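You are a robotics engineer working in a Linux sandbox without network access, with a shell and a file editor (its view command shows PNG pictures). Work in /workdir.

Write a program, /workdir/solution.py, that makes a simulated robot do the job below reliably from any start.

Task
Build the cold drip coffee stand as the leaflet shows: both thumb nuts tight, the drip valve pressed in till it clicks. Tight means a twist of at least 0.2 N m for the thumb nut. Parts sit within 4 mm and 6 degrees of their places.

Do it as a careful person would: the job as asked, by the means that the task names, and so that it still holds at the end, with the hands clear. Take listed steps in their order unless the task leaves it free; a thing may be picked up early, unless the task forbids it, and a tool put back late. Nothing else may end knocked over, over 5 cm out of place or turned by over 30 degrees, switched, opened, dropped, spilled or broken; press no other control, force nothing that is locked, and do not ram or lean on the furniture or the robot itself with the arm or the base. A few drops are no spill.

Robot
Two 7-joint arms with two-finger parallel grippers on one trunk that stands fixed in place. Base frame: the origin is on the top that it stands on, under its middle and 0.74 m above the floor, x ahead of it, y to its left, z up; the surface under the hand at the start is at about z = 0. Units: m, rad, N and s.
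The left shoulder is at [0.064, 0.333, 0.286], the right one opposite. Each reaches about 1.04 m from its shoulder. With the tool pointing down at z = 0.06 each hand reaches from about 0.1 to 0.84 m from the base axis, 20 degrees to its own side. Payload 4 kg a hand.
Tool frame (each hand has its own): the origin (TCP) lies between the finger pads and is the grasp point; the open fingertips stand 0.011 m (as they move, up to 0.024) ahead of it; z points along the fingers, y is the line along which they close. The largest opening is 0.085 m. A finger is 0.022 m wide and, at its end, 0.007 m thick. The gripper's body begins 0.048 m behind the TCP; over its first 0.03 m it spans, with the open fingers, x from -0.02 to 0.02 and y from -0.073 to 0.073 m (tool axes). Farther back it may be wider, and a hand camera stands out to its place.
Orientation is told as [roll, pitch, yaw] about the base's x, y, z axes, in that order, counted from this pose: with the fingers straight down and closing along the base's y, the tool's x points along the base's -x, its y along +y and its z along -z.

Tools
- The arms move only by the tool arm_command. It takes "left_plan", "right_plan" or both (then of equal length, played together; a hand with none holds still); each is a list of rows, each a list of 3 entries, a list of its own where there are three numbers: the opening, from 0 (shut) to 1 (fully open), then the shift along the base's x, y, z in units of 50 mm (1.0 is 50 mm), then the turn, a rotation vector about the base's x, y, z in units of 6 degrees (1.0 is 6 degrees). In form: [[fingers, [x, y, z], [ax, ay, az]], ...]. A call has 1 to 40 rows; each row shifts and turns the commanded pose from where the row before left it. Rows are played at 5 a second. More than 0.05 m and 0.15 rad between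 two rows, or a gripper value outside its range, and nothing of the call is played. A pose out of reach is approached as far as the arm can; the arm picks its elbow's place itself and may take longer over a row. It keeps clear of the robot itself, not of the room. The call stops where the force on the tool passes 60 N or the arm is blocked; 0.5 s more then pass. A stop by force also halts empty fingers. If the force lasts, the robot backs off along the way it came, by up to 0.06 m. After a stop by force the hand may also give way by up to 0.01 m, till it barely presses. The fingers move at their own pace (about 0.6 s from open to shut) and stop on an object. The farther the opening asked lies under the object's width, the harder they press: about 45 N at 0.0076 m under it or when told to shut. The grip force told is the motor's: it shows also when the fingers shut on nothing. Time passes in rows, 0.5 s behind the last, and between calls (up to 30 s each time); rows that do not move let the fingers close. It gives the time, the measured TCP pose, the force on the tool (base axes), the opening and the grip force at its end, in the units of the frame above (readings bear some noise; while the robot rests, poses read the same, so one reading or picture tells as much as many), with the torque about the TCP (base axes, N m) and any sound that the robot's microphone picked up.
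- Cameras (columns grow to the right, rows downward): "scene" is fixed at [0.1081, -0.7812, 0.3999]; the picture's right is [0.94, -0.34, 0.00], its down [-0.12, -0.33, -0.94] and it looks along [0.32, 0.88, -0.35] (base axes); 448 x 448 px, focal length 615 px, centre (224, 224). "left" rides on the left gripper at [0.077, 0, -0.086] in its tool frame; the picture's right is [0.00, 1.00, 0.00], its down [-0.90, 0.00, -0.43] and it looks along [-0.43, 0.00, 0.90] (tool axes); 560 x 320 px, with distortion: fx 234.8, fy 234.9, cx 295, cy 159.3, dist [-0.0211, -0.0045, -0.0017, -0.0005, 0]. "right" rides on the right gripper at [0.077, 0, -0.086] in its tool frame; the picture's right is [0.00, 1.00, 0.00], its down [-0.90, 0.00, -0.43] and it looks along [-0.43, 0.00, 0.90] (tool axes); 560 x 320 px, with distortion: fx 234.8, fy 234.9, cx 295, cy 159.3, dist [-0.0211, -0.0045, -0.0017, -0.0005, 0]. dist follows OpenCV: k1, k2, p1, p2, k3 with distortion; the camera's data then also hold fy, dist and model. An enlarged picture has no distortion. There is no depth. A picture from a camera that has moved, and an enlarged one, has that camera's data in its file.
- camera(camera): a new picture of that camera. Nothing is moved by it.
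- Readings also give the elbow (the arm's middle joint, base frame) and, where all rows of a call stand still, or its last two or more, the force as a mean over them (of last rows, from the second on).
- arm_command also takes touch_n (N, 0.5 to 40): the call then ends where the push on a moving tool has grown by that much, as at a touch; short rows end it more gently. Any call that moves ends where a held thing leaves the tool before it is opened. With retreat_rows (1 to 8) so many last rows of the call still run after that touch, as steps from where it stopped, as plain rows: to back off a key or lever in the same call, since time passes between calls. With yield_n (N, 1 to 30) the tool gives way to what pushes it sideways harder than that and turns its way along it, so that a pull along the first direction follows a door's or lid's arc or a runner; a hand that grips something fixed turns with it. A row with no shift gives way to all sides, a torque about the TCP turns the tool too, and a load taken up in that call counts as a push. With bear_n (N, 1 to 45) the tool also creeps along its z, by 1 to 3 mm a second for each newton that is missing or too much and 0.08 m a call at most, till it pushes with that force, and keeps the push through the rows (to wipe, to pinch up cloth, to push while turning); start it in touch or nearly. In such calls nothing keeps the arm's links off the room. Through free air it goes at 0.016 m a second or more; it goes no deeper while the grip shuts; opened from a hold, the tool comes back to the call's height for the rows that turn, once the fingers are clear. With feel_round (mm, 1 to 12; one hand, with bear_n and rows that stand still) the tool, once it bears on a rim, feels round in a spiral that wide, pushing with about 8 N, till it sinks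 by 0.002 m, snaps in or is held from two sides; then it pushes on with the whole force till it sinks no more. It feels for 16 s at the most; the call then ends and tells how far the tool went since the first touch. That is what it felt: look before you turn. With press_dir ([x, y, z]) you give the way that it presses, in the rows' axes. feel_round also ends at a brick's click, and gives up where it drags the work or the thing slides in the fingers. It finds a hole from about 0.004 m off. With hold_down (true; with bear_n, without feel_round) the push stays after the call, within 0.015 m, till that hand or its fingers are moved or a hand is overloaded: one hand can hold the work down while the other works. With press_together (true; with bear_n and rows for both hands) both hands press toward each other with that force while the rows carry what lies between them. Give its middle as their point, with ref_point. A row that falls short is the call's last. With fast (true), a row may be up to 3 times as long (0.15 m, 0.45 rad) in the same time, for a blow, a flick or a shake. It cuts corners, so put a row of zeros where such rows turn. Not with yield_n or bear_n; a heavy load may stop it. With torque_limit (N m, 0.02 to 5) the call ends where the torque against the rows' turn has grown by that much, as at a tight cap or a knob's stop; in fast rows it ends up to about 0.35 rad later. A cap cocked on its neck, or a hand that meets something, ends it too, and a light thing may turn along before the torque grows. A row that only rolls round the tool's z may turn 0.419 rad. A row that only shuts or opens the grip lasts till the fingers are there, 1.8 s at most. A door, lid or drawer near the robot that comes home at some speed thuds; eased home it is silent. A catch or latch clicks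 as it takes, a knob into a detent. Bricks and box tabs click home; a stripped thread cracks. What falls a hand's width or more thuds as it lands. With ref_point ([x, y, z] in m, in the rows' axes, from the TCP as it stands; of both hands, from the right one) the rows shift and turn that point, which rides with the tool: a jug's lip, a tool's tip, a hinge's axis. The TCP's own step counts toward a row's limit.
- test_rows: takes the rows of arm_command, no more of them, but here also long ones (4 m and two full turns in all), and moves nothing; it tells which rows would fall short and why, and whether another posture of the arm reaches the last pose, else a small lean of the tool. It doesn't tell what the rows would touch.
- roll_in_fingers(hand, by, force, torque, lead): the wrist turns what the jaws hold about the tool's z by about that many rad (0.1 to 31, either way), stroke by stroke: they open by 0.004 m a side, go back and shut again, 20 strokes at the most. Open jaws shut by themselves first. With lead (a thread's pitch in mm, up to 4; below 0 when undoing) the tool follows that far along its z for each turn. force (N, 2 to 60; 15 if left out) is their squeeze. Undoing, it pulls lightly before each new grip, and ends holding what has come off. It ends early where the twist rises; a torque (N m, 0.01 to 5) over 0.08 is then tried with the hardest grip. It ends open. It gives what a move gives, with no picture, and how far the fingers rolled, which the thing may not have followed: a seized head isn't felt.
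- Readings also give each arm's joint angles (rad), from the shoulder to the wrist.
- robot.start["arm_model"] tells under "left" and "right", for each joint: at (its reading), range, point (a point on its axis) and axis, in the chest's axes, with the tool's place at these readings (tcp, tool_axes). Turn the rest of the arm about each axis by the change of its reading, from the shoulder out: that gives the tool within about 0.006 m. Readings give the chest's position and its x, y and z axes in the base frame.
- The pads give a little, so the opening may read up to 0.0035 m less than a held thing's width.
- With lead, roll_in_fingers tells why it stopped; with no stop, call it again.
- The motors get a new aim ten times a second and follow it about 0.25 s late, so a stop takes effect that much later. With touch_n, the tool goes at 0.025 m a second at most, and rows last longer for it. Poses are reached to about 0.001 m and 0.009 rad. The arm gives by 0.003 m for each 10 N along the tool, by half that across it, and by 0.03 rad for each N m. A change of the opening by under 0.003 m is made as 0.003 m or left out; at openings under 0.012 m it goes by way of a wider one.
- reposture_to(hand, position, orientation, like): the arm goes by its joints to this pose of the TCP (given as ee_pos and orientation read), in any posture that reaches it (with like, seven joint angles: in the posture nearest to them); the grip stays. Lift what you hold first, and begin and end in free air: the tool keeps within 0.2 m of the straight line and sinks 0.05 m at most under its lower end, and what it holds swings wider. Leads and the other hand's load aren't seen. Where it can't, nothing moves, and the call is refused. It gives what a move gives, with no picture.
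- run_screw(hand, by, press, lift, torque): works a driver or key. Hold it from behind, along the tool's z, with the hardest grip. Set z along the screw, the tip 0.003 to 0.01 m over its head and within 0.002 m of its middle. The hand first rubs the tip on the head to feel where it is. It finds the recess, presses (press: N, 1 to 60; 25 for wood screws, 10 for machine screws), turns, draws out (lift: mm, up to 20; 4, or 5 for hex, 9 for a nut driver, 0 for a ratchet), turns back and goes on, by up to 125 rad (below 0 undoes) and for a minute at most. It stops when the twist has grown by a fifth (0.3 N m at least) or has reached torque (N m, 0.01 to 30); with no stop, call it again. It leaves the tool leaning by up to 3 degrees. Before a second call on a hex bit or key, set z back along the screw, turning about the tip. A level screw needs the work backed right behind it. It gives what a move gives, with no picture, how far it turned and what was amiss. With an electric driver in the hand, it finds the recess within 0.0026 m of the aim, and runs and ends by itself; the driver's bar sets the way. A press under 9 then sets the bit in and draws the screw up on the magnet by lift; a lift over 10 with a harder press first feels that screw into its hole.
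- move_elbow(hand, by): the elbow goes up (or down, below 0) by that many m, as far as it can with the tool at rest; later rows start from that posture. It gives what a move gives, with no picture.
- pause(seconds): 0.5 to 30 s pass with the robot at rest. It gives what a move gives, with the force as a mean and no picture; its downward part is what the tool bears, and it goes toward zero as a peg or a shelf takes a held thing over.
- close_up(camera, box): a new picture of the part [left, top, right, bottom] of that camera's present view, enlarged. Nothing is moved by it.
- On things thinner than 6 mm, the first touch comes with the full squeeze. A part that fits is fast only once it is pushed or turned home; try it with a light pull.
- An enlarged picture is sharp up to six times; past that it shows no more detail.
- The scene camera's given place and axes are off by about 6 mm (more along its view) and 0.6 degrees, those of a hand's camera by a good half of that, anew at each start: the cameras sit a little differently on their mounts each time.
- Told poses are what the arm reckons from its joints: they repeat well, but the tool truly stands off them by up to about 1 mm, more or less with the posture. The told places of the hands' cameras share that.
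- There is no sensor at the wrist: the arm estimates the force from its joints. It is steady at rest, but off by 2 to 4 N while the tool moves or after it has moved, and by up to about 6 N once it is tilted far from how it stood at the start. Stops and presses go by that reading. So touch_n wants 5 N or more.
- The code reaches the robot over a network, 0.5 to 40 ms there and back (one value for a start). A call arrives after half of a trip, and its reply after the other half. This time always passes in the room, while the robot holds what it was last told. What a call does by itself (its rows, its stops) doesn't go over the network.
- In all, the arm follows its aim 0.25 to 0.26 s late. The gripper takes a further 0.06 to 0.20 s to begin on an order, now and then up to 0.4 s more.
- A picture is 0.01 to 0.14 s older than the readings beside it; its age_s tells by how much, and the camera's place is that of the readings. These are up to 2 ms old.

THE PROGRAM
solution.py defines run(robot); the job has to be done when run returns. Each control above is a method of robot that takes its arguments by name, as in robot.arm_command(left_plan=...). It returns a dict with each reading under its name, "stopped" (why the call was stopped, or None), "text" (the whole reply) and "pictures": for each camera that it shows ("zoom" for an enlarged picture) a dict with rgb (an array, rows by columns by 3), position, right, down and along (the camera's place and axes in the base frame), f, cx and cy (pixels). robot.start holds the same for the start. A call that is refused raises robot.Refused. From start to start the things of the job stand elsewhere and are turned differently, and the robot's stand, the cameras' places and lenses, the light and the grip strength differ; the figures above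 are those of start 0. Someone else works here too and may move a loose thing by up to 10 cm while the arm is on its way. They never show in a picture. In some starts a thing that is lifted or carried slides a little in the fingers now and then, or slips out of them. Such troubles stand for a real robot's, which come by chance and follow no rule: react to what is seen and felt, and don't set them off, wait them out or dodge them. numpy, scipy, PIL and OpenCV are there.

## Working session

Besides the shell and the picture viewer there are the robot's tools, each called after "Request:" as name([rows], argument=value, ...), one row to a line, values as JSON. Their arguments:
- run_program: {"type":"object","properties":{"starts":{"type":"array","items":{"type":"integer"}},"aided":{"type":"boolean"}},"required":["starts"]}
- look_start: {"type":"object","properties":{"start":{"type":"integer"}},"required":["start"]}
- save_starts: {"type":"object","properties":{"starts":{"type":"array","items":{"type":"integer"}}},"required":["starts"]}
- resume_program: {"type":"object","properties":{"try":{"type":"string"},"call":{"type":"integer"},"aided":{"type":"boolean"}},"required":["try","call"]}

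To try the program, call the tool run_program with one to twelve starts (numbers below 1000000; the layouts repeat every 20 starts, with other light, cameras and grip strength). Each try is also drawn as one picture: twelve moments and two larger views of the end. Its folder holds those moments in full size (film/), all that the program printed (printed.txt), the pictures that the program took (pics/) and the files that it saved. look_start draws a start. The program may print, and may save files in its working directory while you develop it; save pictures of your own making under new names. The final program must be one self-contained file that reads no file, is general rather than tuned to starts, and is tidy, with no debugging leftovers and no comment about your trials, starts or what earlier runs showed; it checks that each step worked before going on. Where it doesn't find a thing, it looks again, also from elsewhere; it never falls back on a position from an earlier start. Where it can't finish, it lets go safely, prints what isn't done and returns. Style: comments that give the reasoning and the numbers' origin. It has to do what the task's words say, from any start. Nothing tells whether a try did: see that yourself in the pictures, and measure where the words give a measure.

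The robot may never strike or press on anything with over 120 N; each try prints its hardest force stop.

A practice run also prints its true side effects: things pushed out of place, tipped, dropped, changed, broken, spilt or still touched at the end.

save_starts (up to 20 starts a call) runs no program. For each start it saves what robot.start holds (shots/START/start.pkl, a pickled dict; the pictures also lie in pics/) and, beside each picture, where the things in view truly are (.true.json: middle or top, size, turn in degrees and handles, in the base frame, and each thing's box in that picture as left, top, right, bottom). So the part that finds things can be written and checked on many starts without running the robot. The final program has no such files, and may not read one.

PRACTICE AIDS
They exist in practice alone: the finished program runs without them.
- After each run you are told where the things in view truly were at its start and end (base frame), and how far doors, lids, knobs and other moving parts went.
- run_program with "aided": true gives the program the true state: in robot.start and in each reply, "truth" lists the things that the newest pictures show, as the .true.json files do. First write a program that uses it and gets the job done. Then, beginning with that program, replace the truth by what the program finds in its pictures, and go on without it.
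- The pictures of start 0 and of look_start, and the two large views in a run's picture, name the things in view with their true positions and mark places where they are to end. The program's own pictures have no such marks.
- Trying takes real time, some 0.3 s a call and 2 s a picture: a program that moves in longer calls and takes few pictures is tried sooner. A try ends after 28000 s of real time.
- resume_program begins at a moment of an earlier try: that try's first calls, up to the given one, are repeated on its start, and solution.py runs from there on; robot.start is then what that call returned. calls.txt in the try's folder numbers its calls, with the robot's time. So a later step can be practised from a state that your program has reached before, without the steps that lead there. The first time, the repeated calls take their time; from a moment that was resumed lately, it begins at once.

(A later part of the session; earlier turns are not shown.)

```bash
cd /workdir; cat src/c_vision.py
```

```text
# ----------------------------------------------------------------------------
# Pictures, and fitting known shapes to their edges
# ----------------------------------------------------------------------------

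def motion(twist, pivot):
    """The motion that turns by twist[3:] about the pivot and shifts by twist[:3]."""
    R = rot_of(twist[3:])
    return frame(pivot - R @ pivot + twist[:3], R)


def solve(residuals, share, spread, rounds=4, start=None):
    """Least squares that gives outliers little say, for unknowns expected within `spread` of 0.

    `share` tells how much each residual counts. Returns the unknowns and their standard errors.
    """
    p, unit_steps = np.zeros(len(spread)) if start is None else start / spread, np.eye(len(spread))
    for _ in range(rounds):
        r = residuals(p * spread)
        J = np.column_stack([(residuals((p + 1e-3 * e) * spread) - r) / 1e-3 for e in unit_steps])
        weight = share / (1 + (r / max(1.0, 1.5 * np.median(np.abs(r)))) ** 2)
        inverse_normal = np.linalg.inv(J.T @ (J * weight[:, None]) + unit_steps)
        p = p - inverse_normal @ (J.T @ (weight * r) + p)
    return p * spread, np.sqrt(np.diag(inverse_normal)) * spread


def sample(image, uv):
    """The image's values between its pixels."""
    flat = uv.reshape(-1, 2).astype(np.float32)
    rows = np.resize(flat, (-(-len(flat) // 1024), 1024, 2))
    out = cv2.remap(image, rows, None, cv2.INTER_LINEAR, borderMode=cv2.BORDER_REPLICATE)
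    return out.reshape(-1, *image.shape[2:])[:len(flat)].reshape(*uv.shape[:-1], *image.shape[2:])


class View:
    """One undistorted picture, with the camera's pose and what of the robot stands in its way."""

    DIRECTIONS = 12

    def __init__(self, picture, pose, robot_solids):
        self.rgb = picture["rgb"].astype(np.float32)
        self.f, self.centre = picture["f"], np.array([picture["cx"], picture["cy"]])
        self.size = np.array(self.rgb.shape[1::-1])
        self.pose, self.robot = pose, robot_solids
        self.smooth = cv2.GaussianBlur(self.rgb, (0, 0), 1.0)
        self.slopes = [cv2.Sobel(self.smooth, -1, *axis, scale=1 / 8) for axis in ((1, 0), (0, 1))]
        # Contrast counts against the brightness around, but not against black, which is all grain.
        self.light = cv2.GaussianBlur(self.rgb.mean(2), (0, 0), 3.0) + 30

    def project(self, points, pose=None):
        pose = self.pose if pose is None else pose
        p = (points - pose[:3, 3]) @ pose[:3, :3]
        return p[..., :2] / np.maximum(p[..., 2:], 1e-3) * self.f + self.centre

    def scale(self, points):
        """Pixels per metre at these points."""
        return self.f / np.maximum((points - self.pose[:3, 3]) @ self.pose[:3, 2], 0.02)

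    def shows(self, points, screens=(), own=()):
        """Which points are in the picture, and not behind the hand, other things or their own."""
        uv = self.project(points)
        seen = ((uv > 4) & (uv < self.size - 5)).all(1)
        eye, middle = self.pose[:3, 3], points.mean(0)
        ray, spread = middle - eye, np.linalg.norm(points - middle, axis=1).max() + 5 * MM
        for solids, grow in ((own, -0.3 * MM), (self.robot, 3 * MM), (screens, 1 * MM)):
            for solid in solids:
                part = np.clip((solid.pose[:3, 3] - eye) @ ray / (ray @ ray), 0, 1)
                aside = np.linalg.norm(eye + part * ray - solid.pose[:3, 3])
                if aside < spread + solid.size and seen.any():
                    seen[seen] = ~solid.hides(eye, points[seen], grow)
        return seen

    def floor(self):
        """Where the rays of every fourth pixel meet the table's plane."""
        uv = np.mgrid[2:self.size[1]:4, 2:self.size[0]:4][::-1].transpose(1, 2, 0)
        rays = with_height((uv - self.centre) / self.f, 1.0) @ self.pose[:3, :3].T
        return self.pose[:3, 3] + rays * (self.pose[2, 3] / np.maximum(-rays[..., 2:], 0.1))

    def free_of(self, solids, grow):
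        """1 for the pixels that show none of these solids, else 0."""
        free = np.ones(self.floor.shape[:2], np.float32)
        for solid in solids:
            free.flat[solid.hides(self.pose[:3, 3], self.floor.reshape(-1, 3), grow)] = 0
        return (cv2.resize(free, tuple(self.size)) > 0.7).astype(np.float32)

    def colours(self):
        """Per pixel: lightness, redness and yellowness against the table's, and 1 if not the robot."""
        free = self.free_of(self.robot, 5 * MM)
        logs = np.log(self.smooth + 8)
        table = (free[2::4, 2::4] > 0) & (TABLE.distance(self.floor) < 1 * MM)
        logs -= np.median(logs[2::4, 2::4][table] if table.sum() > 50 else logs[free > 0], axis=0)
        r, g, b = logs.transpose(2, 0, 1)
        return [(r + g + b) / 3, r - 1.5 * g + 0.5 * b, g - b], free

    def likeness(self, colour):
        """Per pixel, how well (0 to 1) it has this colour."""
        off = [np.maximum(np.maximum(low - value, value - high), 0) / soft
               for value, (low, high), soft in zip(self.colours[0], colour, (0.15, 0.02, 0.03))]
        return np.exp(-sum(o * o for o in off))

    def contour(self, things, screens=()):
        """Points on the things' visible edges, the edges' normals in the picture, and their numbers."""
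        edges = []
        for thing in things:
            for rows in thing.kind.contour(apply(inverse(thing.pose), self.pose[:3, 3])):
                edges.append(np.c_[apply(thing.pose, rows[:, :3]), rows[:, 3:] @ thing.pose[:3, :3].T,
                                   np.full(len(rows), len(edges))])
        edges = np.vstack(edges)
        edges = edges[self.shows(edges[:, :3], screens, solids_of(t for t in things if not t.kind.clear))]
        points = edges[:, :3]
        along = (self.project(points + 1e-4 * edges[:, 3:6]) - self.project(points)) / 1e-4
        # An edge that runs along the line of sight has no direction in the picture.
        good = np.linalg.norm(along, axis=1) > 0.15 * self.scale(points)
        return points[good], unit(along[good])[:, ::-1] * [1, -1], edges[good, 6].astype(int)

    @staticmethod
    def contrast(east, south, normal):
        """Colour slope across an edge, less a part of that along it."""
        c, s = normal[..., :1], normal[..., 1:]
        return (np.linalg.norm(east * c + south * s, axis=-1)
                - 0.6 * np.linalg.norm(south * c - east * s, axis=-1))

    def edge_maps(self):
        """For each direction of the normal, how clear (0 to 255) an edge each pixel is."""
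        angles = np.arange(self.DIRECTIONS) * np.pi / self.DIRECTIONS
        xx, yy, xy = ((self.slopes[i] * self.slopes[k]).sum(2) for i, k in ((0, 0), (1, 1), (0, 1)))
        across = [np.sqrt(np.abs(c * c * xx + s * s * yy + 2 * c * s * xy)) / self.light
                  for c, s in zip(np.cos(angles).tolist(), np.sin(angles).tolist())]
        along = np.roll(across, self.DIRECTIONS // 2, axis=0)
        return (255 * clearness(across - 0.6 * along)).astype(np.uint8)

    def edge_scores(self, points, normals, spread):
        """For rows of points, the summed clearness of the best edges within `spread` pixels."""
        uv = np.clip(np.round(self.project(points)), 0, self.size - 1).astype(int)
        n = int(round(spread))
        low, high = np.maximum(uv.min((0, 1)) - n, 0), uv.max((0, 1)) + n + 1
        disc = cv2.getStructuringElement(cv2.MORPH_ELLIPSE, (2 * n + 1, 2 * n + 1))
        maps = np.array([cv2.dilate(m[low[1]:high[1], low[0]:high[0]], disc) for m in self.edge_maps])
        direction = np.round(np.arctan2(normals[:, 1], normals[:, 0]) * len(maps) / np.pi).astype(int)
        return maps[direction % len(maps), uv[..., 1] - low[1], uv[..., 0] - low[0]].sum(1, dtype=int)

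    def edges_near(self, points, normals, within):
        """For each point the best edge along its normal: where it is, and how clear (0 to 1)."""
        uv = self.project(points)
        reach = np.maximum(within * self.scale(points), 1.2)[:, None]
        steps = np.linspace(-1.6, 1.6, 25)
        at = uv[:, None] + (reach * steps)[..., None] * normals[:, None]
        slope = self.contrast(*(sample(s, at) for s in self.slopes), normals[:, None])
        slope /= sample(self.light, uv)[:, None]
        before, here, after = slope[:, :-2], slope[:, 1:-1], slope[:, 2:]
        worth = np.where((here >= before) & (here > after), here, 0) * np.exp(-0.5 * steps[1:-1] ** 2)
        pick = np.arange(len(uv)), worth.argmax(1)
        bend = np.minimum(before[pick] - 2 * here[pick] + after[pick], -1e-9)
        exact = np.clip((before[pick] - after[pick]) / (2 * bend), -0.5, 0.5)
        offset = (steps[1:-1][pick[1]] + exact * (steps[1] - steps[0]))[:, None] * reach
        return uv + offset * normals, clearness(worth[pick])


def clearness(slope):
    """Grain makes slopes of up to 0.008 a pixel; a tenth of contrast makes 0.04."""
    slope = np.maximum(slope - 0.006, 0)
    return slope / (slope + 0.02)


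class Match:
    """Edges of things, paired with the edges that a view shows near them when they are `moved`."""

    def __init__(self, view, things, screens, within, moved=np.eye(4)):
        self.view = view
        points, self.normals, edge = view.contour([Thing(t.kind, moved @ t.pose) for t in things], screens)
        self.points = apply(inverse(moved), points)
        self.found, self.clear = np.zeros((0, 2)), np.zeros(0)
        if len(points):
            self.found, self.clear = view.edges_near(points, self.normals, within)
        # An edge is good to 0.4 pixel, and a shape to 0.2 mm. Along one edge these errors
        # are much alike, so that it counts as six points at the most.
        self.weight = self.clear / np.hypot(0.4, 0.2 * MM * view.scale(points))
        self.share = np.minimum(1, 6 / np.bincount(edge)[edge])

    def residuals(self, moved, camera=None):
        uv = self.view.project(apply(moved, self.points), camera)
        return ((uv - self.found) * self.normals).sum(1) * self.weight


def search(views, things, screens, twists, pivot, count):
    """The best few points of a grid of -1 to 1 times each twist."""
    contours = [(view, *view.contour(things, screens)) for view in views]
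    contours = [(view, points[::len(points) // 150 + 1], normals[::len(points) // 150 + 1])
                for view, points, normals, _ in contours if len(points)]
    if not contours:
        return []
    points = np.vstack([c[1] for c in contours])
    travel = np.array([np.linalg.norm(apply(motion(t, pivot), points) - points, axis=1).mean()
                       for t in twists])
    step = max(1.0 * MM, (np.prod(2 * travel) / 3000) ** (1 / len(twists)))
    axes = [np.linspace(-1, 1, 2 * n + 1) if n else [0] for n in np.round(travel / step).astype(int)]
    grid = np.array(list(itertools.product(*axes)), float)
    motions = grid @ twists
    turns = Rotation.from_rotvec(motions[:, 3:]).as_matrix()
    score = 0
    for view, points, normals in contours:
        moved = (points - pivot) @ turns.transpose(0, 2, 1) + pivot + motions[:, None, :3]
        score = score + view.edge_scores(moved, normals, 0.5 * step * view.scale(points).mean())
    score = score.reshape([len(a) for a in axes])
    peaks = np.flatnonzero(score == ndimage.maximum_filter(score, 3))
    return grid[peaks[np.argsort(-score.flat[peaks])][:count]]


class Fit:
    """A motion of things, how clearly the pictures bear it out (0 to 1), and on how many points."""

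    def __init__(self, moved=np.eye(4), support=0.0, points=0, errors=None):
        self.moved, self.support, self.points, self.errors = moved, support, points, errors


def refine(views, things, screens, twists, pivot, p=None):
    """The motion near p times the twists that fits best; the twists are what may be expected."""
    twists = np.array(twists, float)
    p, errors = np.zeros(len(twists)) if p is None else p, None
    for within in (1.5, 1.0, 0.6, None):
        moved = motion(p @ twists, pivot)
        matches = [Match(view, things, screens, (within or 0.5) * MM, moved) for view in views]
        clear = np.concatenate([m.clear for m in matches])
        if len(clear) < 10:
            return Fit()
        if within:
            p, errors = solve(lambda q: np.concatenate([m.residuals(motion(q @ twists, pivot)) for m in matches]),
                              np.concatenate([m.share for m in matches]), np.ones(len(twists)), 3, p)
    return Fit(moved, clear.mean(), len(clear), errors * np.linalg.norm(twists, axis=1))


def fit(views, things, screens, twists, pivot, count=3):
    """The motion, within the twists, that lays the things' edges best on those of the pictures."""
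    twists = np.array(twists, float)
    fits = [refine(views, things, screens, twists, pivot, p)
            for p in search(views, things, screens, twists, pivot, count)]
    return max(fits, key=lambda f: f.support * np.sqrt(f.points), default=Fit())


def track(views, things, screens, usual, utmost, pivot):
    """As fit, for things that are off by the usual, unless the pictures speak for more."""
    near = refine(views, things, screens, usual, pivot)
    far = fit(views, things, screens, utmost, pivot)
    return far if far.support > near.support + 0.04 and far.points > 0.7 * near.points else near


def on_table(shift, turn=0.0):
    """The ways in which a standing thing can be off."""
    twists = np.diag([shift, shift, 0, 0, 0, turn])
    return twists[twists.any(1)]


def camera_frame(picture):
    axes = np.column_stack([picture[key] for key in ("right", "down", "along")])
    return frame(picture["position"], Rotation.from_matrix(axes).as_matrix())


class Camera:
    """A hand's camera, with its mount as told and the error of that as calibrated."""

    WIDE = [95, 0, 495, 226]        # the part of the picture that the open fingers leave free

    def __init__(self, arm, picture):
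        self.arm, self.picture = arm, picture
        self.mount = inverse(arm.pose) @ camera_frame(picture)
        self.error = np.eye(4)

    def foresee(self, T):
        """The view as it would be from this pose of the tool, for telling what would be hidden."""
        return View(self.picture, T @ self.mount @ self.error, self.arm.hand_screens(T))

    def box_round(self, points, margin):
        """The box, in the camera's own pixels, that holds these points with a margin in m."""
        p = apply(inverse(self.arm.pose @ self.mount @ self.error), points)
        depth = np.maximum(p[:, 2:], 0.03)
        f, size = self.picture["f"], np.array(self.picture["rgb"].shape[1::-1])
        uv = p[:, :2] / depth * f + [self.picture["cx"], self.picture["cy"]]
        low = np.clip((uv - margin * f / depth).min(0), 0, size)
        high = np.clip((uv + margin * f / depth).max(0), 0, size)
        span = size * np.clip(((high - low) / size).max(), 1 / 6, 1)    # sharp up to six times
        low = np.clip((low + high - span) / 2, 0, size - span)
        return np.round(np.r_[low, low + span]).astype(int).tolist()

    def look(self, points=None, margin=8 * MM):
        """A new picture, enlarged to these points if there are any."""
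        arm = self.arm
        part = self.WIDE if points is None else self.box_round(points, margin)
        picture = arm.robot.close_up(camera=arm.name, box=part)["pictures"]["zoom"]
        # The camera's axes are told more finely than the tool's orientation.
        tool = frame(arm.pose[:3, 3], camera_frame(picture)[:3, :3] @ self.mount[:3, :3].T)
        return View(picture, tool @ self.mount @ self.error, arm.screens())

    def calibrate(self, views, base, screens):
        """Finds the mount's error from views of the base all round, and the base with it."""
        middle, matches = base.pose[:3, 3], []
        for view in views:
            slack = np.vstack([on_table(12 * MM, 3 * DEG), [0, 0, 8 * MM, 0, 0, 0]])
            found = fit([view], [base], screens, slack, middle)
            if found.support > 0.5:
                matches.append(Match(view, [base], screens, 0.8 * MM, found.moved))
        if len(matches) < 3:
            return False

        def unpack(p):
            return motion(p[:6], np.zeros(3)), motion(np.array([p[6], p[7], 0, 0, 0, p[8]]), middle)

        def residuals(p):
            error, moved = unpack(p)
            return np.concatenate([m.residuals(shifted(moved, own), m.view.pose @ error)
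                                   for m, own in zip(matches, p[9:].reshape(-1, 3))])

        # The mount is off by about 3.5 mm and 0.35 degrees; each pose has a little error of its own.
        spread = np.r_[[3.5 * MM] * 3, [0.35 * DEG] * 3, 10 * MM, 10 * MM, 3 * DEG,
                       [0.15 * MM] * 3 * len(matches)]
        error, moved = unpack(solve(residuals, np.concatenate([m.share for m in matches]), spread, 8)[0])
        self.error, base.pose = self.error @ error, moved @ base.pose
        return True


# ----------------------------------------------------------------------------
# Seeking things all over the table
# ----------------------------------------------------------------------------

CELL = 2.5 * MM
GROUND = np.mgrid[TABLE.low[0]:TABLE.high[0]:CELL, TABLE.low[1]:TABLE.high[1]:CELL].transpose(1, 2, 0)


def colour_maps(views, colour, heights, explained=()):
    """Over the table, at each height: summed likeness to the colour, and the summed weights."""
    maps = np.zeros((len(heights), *GROUND.shape[:2], 2), np.float32)
    for view in views:
        weight = view.colours[1] * view.free_of(explained, 2 * MM)
        layers = np.dstack([view.likeness(colour) * weight, weight])
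        for total, z in zip(maps, heights):
            uv = view.project(with_height(GROUND, z)).astype(np.float32)
            total += cv2.remap(layers, uv, None, cv2.INTER_LINEAR)
    return maps


def table_top(views):
    """The table's extent: as far as rows and columns of cells have its colour."""
    like, weight = colour_maps(views, BEIGE, [0.0])[0].transpose(2, 0, 1)
    rows, columns = (np.flatnonzero(((like > 0.5 * weight) & (weight > 0.5)).mean(axis) > 0.1)
                     for axis in (1, 0))
    (x0, y0), (x1, y1) = GROUND[rows[0], columns[0]] / MM, GROUND[rows[-1], columns[-1]] / MM
    return box(x0, x1, y0, y1, -30, 0)


def spots(views, kind, rest, table, taken, explained, count):
    """Poses at which the colours are most like the kind's cross-sections, and not like them around."""
    n = int((kind.radius + 0.02) / CELL)
    patch = np.mgrid[-n:n + 1, -n:n + 1].transpose(1, 2, 0) * CELL
    maps = colour_maps(views, kind.colour, rest + kind.slices, explained)
    yaws = np.arange(-135, -44, 4) if kind is LEAFLET else [0] if kind.round else np.arange(0, 180, 6)
    scores = []
    for yaw in np.array(yaws) * DEG:
        score = 0
        for z, layers in zip(kind.slices, maps):
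            points = with_height(patch, z) @ rot_z(yaw)
            depth = np.min([s.filled().distance(points) for s in kind.solids
                            if s.low[2] < z < s.high[2]], axis=0)
            for mask, sign in ((depth < -0.5 * MM, 1), ((depth > 3 * MM) & (depth < 14 * MM), -1)):
                mean = cv2.filter2D(layers, -1, (mask / mask.sum()).astype(np.float32))
                score = score + sign * mean[..., 0] / (mean[..., 1] + 0.2)
        scores.append(score / len(maps))
    best, score = np.argmax(scores, axis=0), np.max(scores, axis=0)
    score[table.distance(with_height(GROUND, -0.015)) > 0] = 0
    for solid in taken:
        score[solid.filled().distance(with_height(GROUND, rest + kind.slices[0])) < 3 * MM] = 0
    peaks = np.argwhere((score == ndimage.maximum_filter(score, 9)) & (score > 0.1))
    peaks = sorted(map(tuple, peaks), key=lambda k: -score[k])[:count]
    return [(standing(*GROUND[k], rest, yaws[best[k]] * DEG), score[k]) for k in peaks]


def detect(views, kind, rest, known, table, fixed, riders=()):
    """The likeliest place of one more thing of this kind, and how sure that is (0 to 1).

    `riders` are things that it carries, with their poses in its frame.
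    """
    screens = solids_of(known)
    alike = (WHITE, STEEL) if kind.colour in (WHITE, STEEL) else (kind.colour,)
    explained = solids_of(t for t in known if t.kind.colour in alike)
    slack = on_table(0.03 if kind is LEAFLET else 0.012, 0 if kind.round else 5 * DEG)
    best = None, 0.0
    for spot, colour in spots(views, kind, rest, table, screens + fixed, explained, 6):
        for pose in [spot] + [spot @ frame(rot=rot_z(np.pi))] * bool(riders):
            things = [Thing(kind, pose)] + [Thing(t.kind, pose @ t.pose) for t in riders]
            found = fit(views, things, screens, slack, pose[:3, 3], 2)
            # One whole view of a small part has some 80 points on its edges.
            sure = found.support * np.sqrt(colour * min(1.0, found.points / 150))
            if sure > best[1]:
                best = Thing(kind, found.moved @ pose), sure
    return best
```

```bash
cd /workdir; cat src/d_motion.py src/e_plan.py
```

```text
# ----------------------------------------------------------------------------
# Moving an arm
# ----------------------------------------------------------------------------

# What is fixed, from pictures of the room and with some centimetres to spare: the wall
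# ahead with its shelf, the wall to the left, and the post that stands between the arms.
ROOM = [box(780, 900, -1000, 1000, 0, 1200), box(635, 800, -1000, 250, 555, 780),
        box(720, 800, -1000, 250, 450, 560), box(-300, 900, 770, 900, 0, 1200),
        cylinder(50, 0, 75), box(-125, 80, -35, 35, 60, 135),
        bar((0, 0, 100), (-400, 0, 1000), radius=28)]
ROW_SHIFT, ROW_TURN = 0.045, 0.135      # a tenth under what one row may do
LINK_RADIUS = 0.055


def steps_between(A, B, shift, turn):
    """Poses on the straight way from A (left out) to B."""
    d, w = B[:3, 3] - A[:3, 3], turn_between(A, B)
    n = int(max(1, np.ceil(np.linalg.norm(d) / shift), np.ceil(np.linalg.norm(w) / turn)))
    return [frame(A[:3, 3] + d * k / n, rot_of(w * k / n) @ A[:3, :3]) for k in range(1, n + 1)]


class Outline:
    """Points on the hand, and on what it carries, to test poses with."""

    _skins = {}

    def __init__(self, width, load=None):
        key = round(width, 3)
        if key not in self._skins:
            self._skins[key] = [np.vstack([s.skin() for s in solids(key)])
                                for solids in (hand_solids, finger_solids)]
        self.body, self.fingers = self._skins[key]
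        self.points = np.vstack(self._skins[key] + ([] if load is None else [load]))


class Arm:
    def __init__(self, robot, name):
        self.robot, self.name = robot, name
        self.chain = Chain(robot.start, name)
        self.side = 1 if name == "left" else -1
        self.home = tool_pose((0.37, self.side * 0.62, 0.40), -self.side * 90 * DEG)     # out of the other's way
        self.other, self.sounds = None, []
        self.load, self.hold = None, None       # the part in the fingers, and how it is held
        self.read(robot.start)
        self.aim = self.pose            # rows count from the commanded pose
        self.opening = self.width
        self.camera = Camera(self, robot.start["pictures"][name])

    def read(self, reply):
        def get(key):
            return np.array(reply[f"{self.name}_{key}"], float)

        turn = Rotation.from_euler("xyz", get("orientation")).as_matrix()
        pose = frame(get("ee_pos"), turn @ FINGERS_DOWN)
        if self.load:
            self.load.pose = pose @ inverse(self.pose) @ self.load.pose
        self.pose = pose
        self.width = float(get("gripper_width"))
        self.force, self.torque = get("wrist_force"), get("ft_torque")
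        if reply.get("heard"):
            self.sounds.append(str(reply["heard"]))
        self.elbow = get("elbow")
        self.angles = get("joint angles") * self.chain.signs
        return reply

    def solids(self):
        """This arm as it stands, for the other arm to keep clear of."""
        wrist = self.pose[:3, 3] - self.chain.hand * self.pose[:3, 2]
        joints = np.array([self.chain.shoulder, self.elbow, wrist]) / MM
        links = [bar(a, b, radius=60) for a, b in zip(joints, joints[1:])]
        return links + [self.foot(), cylinder(100, -370, 25).moved(self.pose)]

    def hand_screens(self, T):
        hand = finger_solids(self.width) + [s for s in hand_solids(self.width) if s.high[2] > -0.07]
        return [s.moved(T) for s in hand]

    def screens(self):
        """What of the robot can stand between this hand's camera and the table."""
        return self.hand_screens(self.pose) + self.solids()[:3] + self.other.solids() + ROOM[-3:]

    def foot(self):
        x, y, z = self.chain.shoulder / MM
        return cylinder(52, 0, z + 50, x, y)

    def link_gap(self, T, solids, most):
        """Clearance of the arm's links, at this pose of the tool, from the solids."""
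        elbow = self.chain.forward(self.chain.angles(T))[1]
        wrist = T[:3, 3] - self.chain.hand * T[:3, 2]
        axis = unit(np.cross(T[:3, 2], elbow - wrist))      # the wrist's housing bulges along its axis
        links = np.vstack([np.linspace(wrist + 0.08 * T[:3, 2], wrist, 4), np.linspace(wrist, elbow, 10),
                           np.linspace(elbow, self.chain.shoulder, 12)[:-3],
                           wrist + 0.02 * axis, wrist - 0.02 * axis])
        return gap_between(links, solids, most + LINK_RADIUS) - LINK_RADIUS

    def gap(self, T, outline, solids, most=0.03):
        """Clearance of hand and arm at this pose from the solids, the room and the robot."""
        solids = solids + ROOM + self.other.solids()
        most = min(most, apply(T, outline.body)[:, 2].min())
        most = gap_between(apply(T, outline.points), solids + [self.foot()], most)
        return self.link_gap(T, solids, most) if most > 0 else most

    def slack(self, T):
        """How far the nearest joint is from its end at this pose; below 0 it is out of reach."""
        a = self.chain.angles(T)
        if np.linalg.norm(self.chain.forward(a)[0][:3, 3] - T[:3, 3]) > 1e-4:
            return -1.0
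        return self.chain.slack(a)

    def play(self, poses, opening=None, still=0, **options):
        """Sends the poses as rows, and `still` rows of rest after them."""
        if opening is not None:
            self.opening = float(np.clip(opening, 0, FULL_OPEN))
        grip = min(1.0, self.opening / FULL_OPEN)
        poses = list(poses)
        poses += [poses[-1] if poses else self.aim] * still
        for first in range(0, len(poses), 40):
            rows = []
            for T in poses[first:first + 40]:
                rows.append([grip, ((T[:3, 3] - self.aim[:3, 3]) / 0.05).tolist(),
                             (turn_between(self.aim, T) / (6 * DEG)).tolist()])
                self.aim = T
            reply = self.read(self.robot.arm_command(**{self.name + "_plan": rows}, **options))
            # Poses are reached to 1 mm and 0.009 rad. After a stop, or well short of a pose
            # out of reach, the next rows count from where the tool is.
            cut_short = reply["stopped"] or ("out of reach" in reply["text"] and self.off(self.aim, 4 * MM, 0.03))
            if cut_short:
                note("short", (self.aim[:3, 3] - self.pose[:3, 3]) / MM, reply["stopped"])
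                self.aim = self.pose
            self.check_load(reply)
            if cut_short:
                break
        return reply

    def check_load(self, reply):
        """The opening reads up to 3.5 mm under a held thing's width; less than that is a slip."""
        if self.load and (self.width < self.hold.width - 4.5 * MM or "left the tool" in str(reply["stopped"])):
            part, self.load = self.load, None
            raise Slip(f"the {part.kind.name} has slipped from the fingers")

    def straighten(self):
        """The arm lets its elbow drift sideways. This puts it back on top, where the planning has it."""
        planned = self.chain.angles(self.aim)
        note("posture", self.name, self.angles, planned[[1, 6]], (self.elbow - self.chain.forward(planned)[1]) / MM)
        if abs(self.angles[2]) < 0.25:
            return
        with contextlib.suppress(self.robot.Refused):
            if abs(planned[1]) > 0.25 and planned[1] * self.angles[1] > 0:
                reply = self.robot.move_elbow(hand=self.name, by=0.3)
            else:
                # With the upper arm upright, the elbow's height does not settle the joints.
                orientation = Rotation.from_matrix(self.aim[:3, :3] @ FINGERS_DOWN).as_euler("xyz")
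                reply = self.robot.reposture_to(hand=self.name, position=self.aim[:3, 3].tolist(),
                                                orientation=orientation.tolist(),
                                                like=(planned * self.chain.signs).tolist())
            if self.read(reply)["stopped"]:
                self.aim = self.pose
            note("   now", self.angles, (self.elbow - self.chain.forward(planned)[1]) / MM, (self.pose[:3, 3] - self.aim[:3, 3]) / MM)
            self.check_load(reply)

    def off(self, T, shift, turn):
        return (np.linalg.norm(T[:3, 3] - self.pose[:3, 3]) > shift
                or np.linalg.norm(turn_between(self.pose, T)) > turn)

    def line(self, T, opening=None, speed=0.15, still=0, **options):
        """Straight to T at this speed (m/s; rows are played at 5 a second)."""
        poses = steps_between(self.aim, T, min(speed / 5, ROW_SHIFT), ROW_TURN)
        return self.play(poses, opening, still, **options)

    def grip(self, opening):
        return self.play([], opening, still=2)

    def rise(self, T, height, inward):
        """Joint angles on the way up from T and in toward the shoulder, giving way where a joint would end."""
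        low, high = self.chain.limits()
        low[:6], high[:6], low[6], high[6] = low[:6] + 0.08, high[:6] - 0.08, -9, 9
        first = self.chain.angles(T)
        low, high = np.minimum(low, first), np.maximum(high, first)
        shift = UP * (height - T[2, 3]) + inward * unit((self.chain.shoulder - T[:3, 3]) * [1, 1, 0])
        way = np.array([self.chain.angles(shifted(T, k * shift))
                        for k in np.linspace(0, 1, int(np.ceil(np.linalg.norm(shift) / 0.02)) + 1)])
        return np.clip(np.unwrap(way, axis=0), low, high)

    def route(self, start, goal, outline, solids, deck):
        """A clear way to the goal: up, across above the deck's height, and down; the lowest that will do."""
        ends = start, goal
        aloft = solids + [box(0, 800, -800, 800, -100, deck / MM - 20)]

        def clear(way, near, need):
            return all(self.gap(self.chain.forward(a)[0], outline, near, need + MM) >= need for a in way)

        @functools.cache
        def leg(end, height, inward):
            way = self.rise(ends[end], height, inward)
            need = np.clip(self.gap(ends[end], outline, solids) - 2 * MM, -MM / 2, 0.01)
            return way if clear(way[1:], solids, need) else None

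        tops = [{(max(z, T[2, 3]), inward) for z in (0, *np.arange(0.22, 0.55, 0.06)) for inward in (0, 0.12)}
                for T in ends]
        for up, down in sorted(itertools.product(*tops), key=lambda pair: np.sum(pair)):
            out, back = leg(0, *up), leg(1, *down)
            if out is None or back is None:
                continue
            if start is self.aim:
                # The last joint cannot pass its ends: count it from where it really stands.
                out[:, 6] += 2 * np.pi * np.round((self.angles[6] - out[0, 6]) / (2 * np.pi))
            change = np.abs(back[-1] - out[-1]) @ [0.6, 0.7, 0, 0.6, 0.4, 0.4, 0.15]
            across = np.linspace(out[-1], back[-1], int(change / 0.015) + 3)[1:-1]
            if clear(across[::6], aloft, 0.02) and clear(across, aloft, 0.02):
                return [[self.chain.forward(a)[0] for a in way] for way in (out, across, back[::-1])]
        return None

    def follow(self, legs, opening=None):
        """Plays a route in rows as long as they may be, with the corners kept."""
        poses = [self.aim]
        for leg in legs:
            for k, T in enumerate(leg):
                if k + 1 == len(leg) or len(steps_between(poses[-1], leg[k + 1], ROW_SHIFT, ROW_TURN)) > 1:
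                    poses += steps_between(poses[-1], T, ROW_SHIFT, ROW_TURN)
        return self.play(poses[1:], opening, still=2)


# ----------------------------------------------------------------------------
# Choosing how to hold a part
# ----------------------------------------------------------------------------

DECK = 0.14         # nothing that stands loose on the table is higher


class Hold:
    """The tool's pose in a part's frame, and the openings with which the fingers come, hold and leave.

    A hold that is not `final` only serves to move the part on the table.
    """

    def __init__(self, grip, opening, width, release, final):
        self.grip, self.final = grip, final
        self.opening, self.width, self.release = opening, width, release

    def tool(self, pose, spin):
        return pose @ frame(rot=rot_z(spin)) @ self.grip

    def slid_to(self, grip):
        return Hold(grip, self.opening, self.width, self.release, self.final)


def holds(width, height, depth, tilts, asides=(0,), spare=20, loose=10, final=True):
    """Holds at these tilts, in mm and degrees.

    The pads meet the part `width` apart, at `height` on its axis (or aside of that toward the
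    camera), `depth` behind the fingertips. They come `spare` wider and leave `loose` wider.
    """
    found = []
    for tilt, aside in itertools.product(tilts, asides):
        T = tool_pose((-aside * MM, 0, height * MM), 0, tilt * DEG)
        T = shifted(T, (depth * MM - fingertip(width * MM)) * T[:3, 2])
        found.append(Hold(T, (width + spare) * MM, width * MM, (width + loose) * MM, final))
    return found


# In the order of preference. A long sleeve is held aslant, so that the rod passes the palm;
# the tips stay above a lid's flange, since that comes to bear.
HOLDS = {
    LONG: holds(19, 104, 14, (45, 55, 38, -65, -75)),
    SHORT: holds(19, 69, 14, (45, 35, 55, 20, -65)),
    JUG: holds(58, 45, 9, (0, 20, -20, 35, -35, 50, -50), spare=16, loose=7),
    SHELF: (holds(56, 6, 4.5, (0, 10, -10, 20, -20, 30, -30), (0, 20, -20), spare=14)
            + holds(56, 6, 4.5, (0,), (45, -45, 70, -70), spare=14, final=False)
            + holds(56, 6, 0.5, (20, -20), (0, 45, -45, 70, -70), spare=14, final=False)
            + holds(56, 6, -2.5, (35, -35), (0, 45, -45, 70, -70), spare=14, final=False)),
    CUP: holds(55, 55, 10, (0, 15, -15, 30, -30, 45, -45)),
    FILTER: holds(12, 40, 4, (0,), loose=3.5) + holds(12, 39, 6, (25, -25, 40, -40), final=False),
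    CUP_LID: holds(55, 11.5, 3, (0, 15, -15, 28, -28)) + holds(55, 11.5, 1, (42, -42), final=False),
    NUT: holds(27, 10, 6, (0,)) + holds(27, 10.5, 2.5, (20, -20, 30, -30, 40, -40), final=False),
    TANK: holds(55, 86, 11, (0, 15, -15, 30, -30, 45, -45)),
    VALVE: holds(22, 115, 6, (20, -20, 35, -35, 50, -50, 0)),
}
HOLDS[TANK_LID] = HOLDS[CUP_LID]


class Stance:
    """A pose of the tool at a part, the pose straight above from which it comes, and how roomy it is."""

    def __init__(self, pose, above, merit):
        self.pose, self.above, self.merit = pose, above, merit


def clearance(arm, T, outline, fingers, part, solids):
    """Least gap of the hand from the solids. The fingers may be at the part, and just above what it stands on."""
    tips = apply(T, fingers)
    lowest = tips[:, 2].min()
    if lowest < 1 * MM:
        return 0.0
    beside = [s for s in solids if s.high[2] > lowest - 0.3 * MM
              and np.linalg.norm(s.pose[:2, 3] - part.pose[:2, 3]) > 3 * MM]
    gap = gap_between(tips, beside)
    gap = gap_between(apply(T, outline.body), solids, gap)
    # The hand is true to the part that it holds, so that 4 mm from it are as good as 12 from others.
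    gap = min(gap, 3 * gap_between(apply(T, outline.body), part.solids()))
    return arm.link_gap(T, solids, arm.gap(T, outline, [], gap)) if gap > 0 else gap


def best_stance(arm, hold, part, solids, lift, opening, better_than):
    """The heading with most room, if the hand comes down on the part by `lift` or more. Merit 1 is ample."""
    outline = Outline(opening)
    fingers = np.vstack([outline.fingers, Outline(hold.width).fingers])
    loaded = Outline(hold.width, apply(inverse(hold.grip), part.kind.skin))
    options = []
    for spin in np.arange(0, 360, 10 if part.kind.round else 180) * DEG:
        T = hold.tool(part.pose, spin)
        rise = max(lift, DECK + 5 * MM - apply(T, outline.points)[:, 2].min())
        way = [shifted(T, UP * z) for z in np.linspace(0, rise, int(rise / 0.05) + 2)]
        slack = min(arm.slack(way[k]) for k in (0, len(way) // 2, -1))
        options.append((slack, way))
    best = None
    for slack, way in sorted(options, key=lambda option: -option[0]):
        merit = min(1.0, slack / 0.2)
        for T in way:
            if merit > better_than:
                merit = min(merit, clearance(arm, T, outline, fingers, part, solids) / (12 * MM))
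        if merit > better_than and arm.route(arm.home, way[-1], loaded, solids, DECK):
            best, better_than = Stance(way[0], way[-1], merit), merit
    return best
```

```bash
cd /workdir; cat src/f_task.py src/g_steps.py
```

```text
# ----------------------------------------------------------------------------
# The table: what stands where, and getting about over it
# ----------------------------------------------------------------------------

KIT = (SHELF, SHELF, LONG, LONG, SHORT, SHORT, TANK, CUP, NUT, NUT, VALVE, CUP_LID, TANK_LID, FILTER, JUG)
# What a part rests in as the kit is laid out, in the part's own frame; these stay where they are.
HOLDERS = {LONG: [cylinder(32, -10, 0), cylinder(4, 0, 20)], VALVE: [cylinder(40, -5, 27)],
           SHELF: [box(-51, -39, -45, 45, -12, 0), box(39, 51, -45, 45, -12, 0), box(-39, 39, -49, 49, -12, -5)]}
HOLDERS[SHORT] = HOLDERS[LONG]
SURE = 0.27         # a thing that is there scores well above this, and a look-alike well below


def viewpoint(arm, target, distance, heading, tilt):
    """The tool's pose that shows the target in the middle of what the fingers leave free."""
    T = tool_pose((0, 0, 0), heading, tilt)
    ray = tool_pose((0, 0, 0), heading, tilt + 10 * DEG)[:3, 2]
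    return shifted(T, target - distance * ray - apply(T, arm.camera.mount[:3, 3]))


class Bench:
    def __init__(self, robot):
        self.robot = robot
        self.arms = [Arm(robot, name) for name in HANDS]
        self.arms[0].other, self.arms[1].other = self.arms[::-1]
        self.base, self.leaflet, self.table = None, None, TABLE
        self.loose, self.fitted, self.holders = [], [], []
        # The height that things of unknown place may have: at first, that of the rods.
        self.deck = (ROD_TOP + 12) * MM

    def stand(self):
        return [self.base] + self.fitted

    def top(self):
        return max(s.high[2] for s in solids_of(self.stand()))

    def things(self):
        return [t for t in (self.base, self.leaflet) if t] + self.fitted + self.loose

    def solids(self, *without):
        return solids_of(t for t in self.things() if t not in without) + self.holders

    def travel(self, arm, goal, opening=None):
        """Takes the tool, and what it holds, to the goal through free air."""
        if opening is not None and opening < arm.width - 3 * MM:
            arm.grip(opening)
        outline = Outline(opening or arm.width, arm.load and apply(inverse(arm.pose), arm.load.skin()))
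        for _ in range(4):
            legs = (arm.route(arm.aim, goal, outline, self.solids(arm.load), self.deck)
                    or arm.route(arm.aim, arm.home, outline, self.solids(arm.load), self.deck))
            if legs is None:
                break
            reply = arm.follow(legs, opening)
            if reply["stopped"]:
                raise Trouble(f"the {arm.name} arm was stopped on its way: {reply['stopped']}")
            arm.straighten()
            if not arm.off(goal, 3 * MM, 0.03):
                return
        raise Trouble(f"the {arm.name} arm finds no way")

    def park(self, arm):
        if arm.off(arm.home, 0.02, 0.2):
            self.travel(arm, arm.home)

    def views_from(self, arm, poses, points=None):
        """Pictures from those of the poses at which the open hand has room."""
        self.park(arm.other)
        outline, views = Outline(FULL_OPEN), []
        for T in poses:
            if (arm.slack(T) > 0.05 and arm.gap(T, outline, self.solids()) > 0.02
                    and arm.route(arm.aim, T, outline, self.solids(), self.deck)):
                self.travel(arm, T, FULL_OPEN)
                views.append(arm.camera.look(points, 15 * MM))
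        return views

    def sweeps(self):
        """For each free hand four views of its half of the table, from other places each time."""
        height = max(0.38, self.deck + 0.05)
        for dx, dy, turn in ((0, 0, 90), (0.07, -0.06, 130), (-0.04, 0.08, 50)):
            seen = {}
            for arm in self.arms:
                poses = [tool_pose((x + dx, arm.side * (y + dy) + 0.02, height), -arm.side * turn * DEG, -8 * DEG)
                         for x, y in ((0.24, 0.50), (0.46, 0.46), (0.46, 0.18), (0.24, 0.12))]
                seen[arm] = [] if arm.load else self.views_from(arm, poses)
            yield seen

    def calibrate(self, arm):
        """Looks at the base from above on four sides and aslant from two; failing that, from between these."""
        middle, views = self.base.pose[:3, 3] + UP * 0.13, []
        sights = [(k * 90, -12, 0.33) for k in range(4)] + [(90, 28, 0.40), (270, 28, 0.40)]
        for heading in yaw_of(self.base.pose) + np.array([0, 45 * DEG]):
            poses = [viewpoint(arm, middle, distance, heading + turn * DEG, tilt * DEG)
                     for turn, tilt, distance in sights]
            views += self.views_from(arm, sorted(poses, key=lambda T: arm.chain.angles(T)[6]), self.base.skin())
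            if arm.camera.calibrate(views, self.base, []):
                return
        raise Trouble(f"the {arm.name} camera does not make out the base")

    def seek(self, views, kind, known, rests, riders=()):
        """One more thing of this kind, if the views leave no doubt about it."""
        fixed = [arm.foot() for arm in self.arms] + ROOM
        thing, sure = max((detect(views, kind, rest, known, self.table, fixed, riders) for rest in rests),
                          key=lambda found: found[1])
        note("detect", kind.name, thing and thing.pose[:3, 3] / MM, sure)
        return thing if sure > SURE else None

    def identify(self, views, kinds, known):
        """Things of these kinds, in their holders or on the table, and the kinds that were not found."""
        found, missing = [], []
        for kind in kinds:
            thing = self.seek(views, kind, known + found, {kind.rest, 0.0})
            if thing:
                found.append(thing)
            else:
                missing.append(kind)
        return found, missing

    def survey(self):
        """Finds the base, calibrates the cameras on it, and finds all else."""
        for arm in sorted(self.arms, key=lambda arm: -abs(arm.pose[1, 3])):
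            arm.straighten()
            self.park(arm)
        seen, missing = {arm: [] for arm in self.arms}, [BASE]
        for sweep in self.sweeps():
            for arm in self.arms:
                seen[arm] += sweep[arm]
            views = sum(seen.values(), [])
            if not self.base:
                self.table = table_top(views)
                self.base = self.seek(views, BASE, [], [0.0])
                for arm in self.arms[::-1] if self.base else []:
                    self.calibrate(arm)
                    for view in seen[arm]:
                        view.pose = view.pose @ arm.camera.error
            if self.base:
                found, missing = self.identify(views, (LEAFLET, *KIT), [self.base])
            if not missing:
                self.leaflet, *self.loose = found
                self.holders = [s.moved(t.pose) for t in self.loose if t.pose[2, 3] > 0
                                for s in HOLDERS.get(t.kind, [])]
                self.deck = DECK
                return
        raise Trouble(f"the {missing[0].name} is nowhere to be seen")

    def follow_stand(self, views):
        """Finds the stand, even if it has been moved; tells whether it is seen."""
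        stand, middle = self.stand(), self.base.pose[:3, 3]
        others = [t for t in self.things() if t not in stand]
        found = fit(views, stand, solids_of(others), on_table(10 * MM, 3 * DEG), middle)
        moved = found.moved
        if found.support < 0.45:
            riders = [Thing(t.kind, inverse(self.base.pose) @ t.pose) for t in self.fitted]
            base = self.seek(views, BASE, others, [0.0], riders)
            if not base:
                return False
            moved = base.pose @ inverse(self.base.pose)
        for thing in stand:
            thing.pose = moved @ thing.pose
        return True

    def review(self):
        """Looks the table over for things that have been moved; with a hand full, only for the stand."""
        self.deck, views, missing = self.top() + 12 * MM, [], [BASE]
        for sweep in self.sweeps():
            views += sum(sweep.values(), [])
            if not self.follow_stand(views):
                continue
            found, missing = self.loose, []
            if not any(arm.load for arm in self.arms):
                kinds = sorted((t.kind for t in self.loose), key=KIT.index)
                found, missing = self.identify(views, kinds, self.stand() + [self.leaflet])
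            if not missing:
                self.loose, self.deck = found, DECK
                return
        raise Trouble(f"the {missing[0].name} is nowhere to be seen")


# ----------------------------------------------------------------------------
# The leaflet's steps, and which hand does them how
# ----------------------------------------------------------------------------

class Step:
    """A part's place, in mm: `x` along the base and its underside at `z`.

    It goes into, or over, a rim of this radius that a part of the kind `into` has at the height
    `mouth`. It comes to bear `proud` above its place, if it is to be screwed or pressed home.
    """

    def __init__(self, kind, x, z, into, mouth, radius, proud=0):
        self.kind, self.into, self.mouth = kind, into, mouth * MM
        self.place, self.bears = frame((x * MM, 0, z * MM)), (z + proud) * MM
        self.rims = np.vstack([ring(radius, mouth - z, at)[:, :3] for at in (RODS if kind is SHELF else [0])])


LOWER = PLATE_TOP + 120 + 10        # the shelves' upper faces: sleeve and shelf on what is below
UPPER = LOWER + 85 + 10
CUP_TOP, TANK_TOP = LOWER - FOOT + 68, UPPER - FOOT + 101

STEPS = [*(Step(LONG, x, PLATE_TOP, BASE, ROD_TOP, 4) for x in RODS),
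         Step(JUG, 0, RECESS_FLOOR, BASE, PLATE_TOP, 31),
         Step(SHELF, 0, LOWER - 10, BASE, ROD_TOP, 4),
         Step(CUP, 0, LOWER - FOOT, SHELF, LOWER, 21.5),
         Step(FILTER, 0, LOWER - FOOT + FLOOR, CUP, CUP_TOP, 25),
         Step(CUP_LID, 0, CUP_TOP - 7, CUP, CUP_TOP, 25),
         *(Step(SHORT, x, LOWER, BASE, ROD_TOP, 4) for x in RODS),
         Step(SHELF, 0, UPPER - 10, BASE, ROD_TOP, 4),
         *(Step(NUT, x, UPPER, BASE, ROD_TOP, 4, proud=6.2) for x in RODS),
         Step(TANK, 0, UPPER - FOOT, SHELF, UPPER, 21.5),
         Step(TANK_LID, 0, TANK_TOP - 7, TANK, TANK_TOP, 25),
         Step(VALVE, 0, UPPER - FOOT + 4, TANK_LID, TANK_TOP + 8, 8, proud=1.4)]


class Move:
    """One hand taking one part from one stance to another; a final move ends on the stand."""

    def __init__(self, arm, hold, part, goal, pick, put, final):
        self.arm, self.hold, self.part, self.goal = arm, hold, part, goal
        self.pick, self.put, self.final = pick, put, final
        self.merit = min(pick.merit, put.merit)


class Planner(Bench):
    def host(self, step):
        return [t for t in self.stand() if t.kind is step.into][-1]

    def goal(self, step):
        """Where the part is to stand. What it goes into has play of its own."""
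        goal = self.base.pose @ step.place
        if step.into is not BASE:
            goal[:2, 3] = self.host(step).pose[:2, 3]
        return goal

    @staticmethod
    @contextlib.contextmanager
    def parked(arm):
        """Lets the arm count as parked while the other's moves are planned."""
        kept = arm.pose, arm.elbow
        arm.pose, arm.elbow = arm.home, arm.chain.forward(arm.chain.angles(arm.home))[1]
        yield
        arm.pose, arm.elbow = kept

    def plan(self, parts, goal, final, least=0.1, without=()):
        """The roomiest way to bring one of the parts to the goal; the first with enough room will do."""
        kind, best = parts[0].kind, None
        lift = self.top() + 0.025 - goal[2, 3] if final else 0.04
        carriers = [arm for arm in self.arms if arm.load in parts]
        for hold in [arm.hold for arm in carriers] or HOLDS[kind]:
            for part in parts if hold.final or not final else []:
                solids = self.solids(part, *without)
                for arm in carriers or sorted(self.arms, key=lambda arm: -arm.side * (part.pose[1, 3] - 0.03)):
                    with self.parked(arm.other):
                        pick = (Stance(arm.aim, arm.aim, 1.0) if carriers
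                                else best_stance(arm, hold, part, solids, 0.04, hold.opening, least))
                        put = pick and best_stance(arm, hold, Thing(kind, goal), solids, lift, hold.release, least)
                    if put:
                        best = Move(arm, hold, part, goal, pick, put, final)
                        least = best.merit
            if least >= 0.75:
                break
        return best

    def free_spots(self, part):
        """Poses on the table with room round them, those that both arms reach best first."""
        points = np.mgrid[0.2:0.6:0.02, -0.36:0.44:0.02, 0.005:0.006].reshape(3, -1).T
        solids = self.solids(part) + ROOM
        room = np.min([np.minimum(s.filled().distance(points), s.filled().distance(points + UP * 0.06))
                       for s in solids], axis=0) - part.kind.radius
        merit = np.minimum(room, 0.06) - 0.15 * np.linalg.norm(points[:, :2] - [0.38, 0.03], axis=1)
        merit[(room < 0.02) | (np.linalg.norm(points - part.pose[:3, 3], axis=1) < 0.05)] = -np.inf
        while merit.max() > -np.inf:
            point = points[merit.argmax()]
            merit[np.linalg.norm(points - point, axis=1) < 0.07] = -np.inf
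            for yaw in (0,) if part.kind.round else (0, 90, 45, 135):
                yield standing(*point[:2], 0, yaw * DEG)

    def plan_aside(self, part):
        """A move to any free spot."""
        moves = (self.plan([part], spot, False) for spot in itertools.islice(self.free_spots(part), 16))
        return next(filter(None, moves), None)

    def plan_relay(self, parts, goal, least):
        """A move to a spot on the table, from which the part can be taken on to the goal."""
        best = None
        for part in parts:
            for spot in itertools.islice(self.free_spots(part), 16):
                onward = self.plan([Thing(part.kind, spot)], goal, True, least, [part])
                move = onward and self.plan([part], spot, False, least)
                if move:
                    best, least = move, min(move.merit, onward.merit)
                    if least >= 0.5:
                        return best
        return best

    def make_way(self, parts, goal):
        """A move that takes away the part that stands nearest to these, or to their goal."""
        places = np.array([T[:2, 3] for T in [goal] + [t.pose for t in parts]])
        others = sorted((t for t in self.loose if t not in parts),
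                        key=lambda t: np.linalg.norm(places - t.pose[:2, 3], axis=1).min())
        return next(filter(None, map(self.plan_aside, others[:3])), None)

    def next_move(self, step):
        """The move that does the step, or else one that leads toward it."""
        held = [arm.load for arm in self.arms if arm.load]
        parts, goal = held or [t for t in self.loose if t.kind is step.kind], self.goal(step)
        move = None
        if parts[0].kind is step.kind:
            move = self.plan(parts, goal, True)
            if not move or move.merit < 0.25:
                move = self.plan_relay(parts, goal, 1.5 * move.merit if move else 0.1) or move
        move = move or (self.plan_aside(held[0]) if held else self.make_way(parts, goal))
        if not move:
            raise Trouble(f"no hand finds room to fit the {step.kind.name}")
        return move
```

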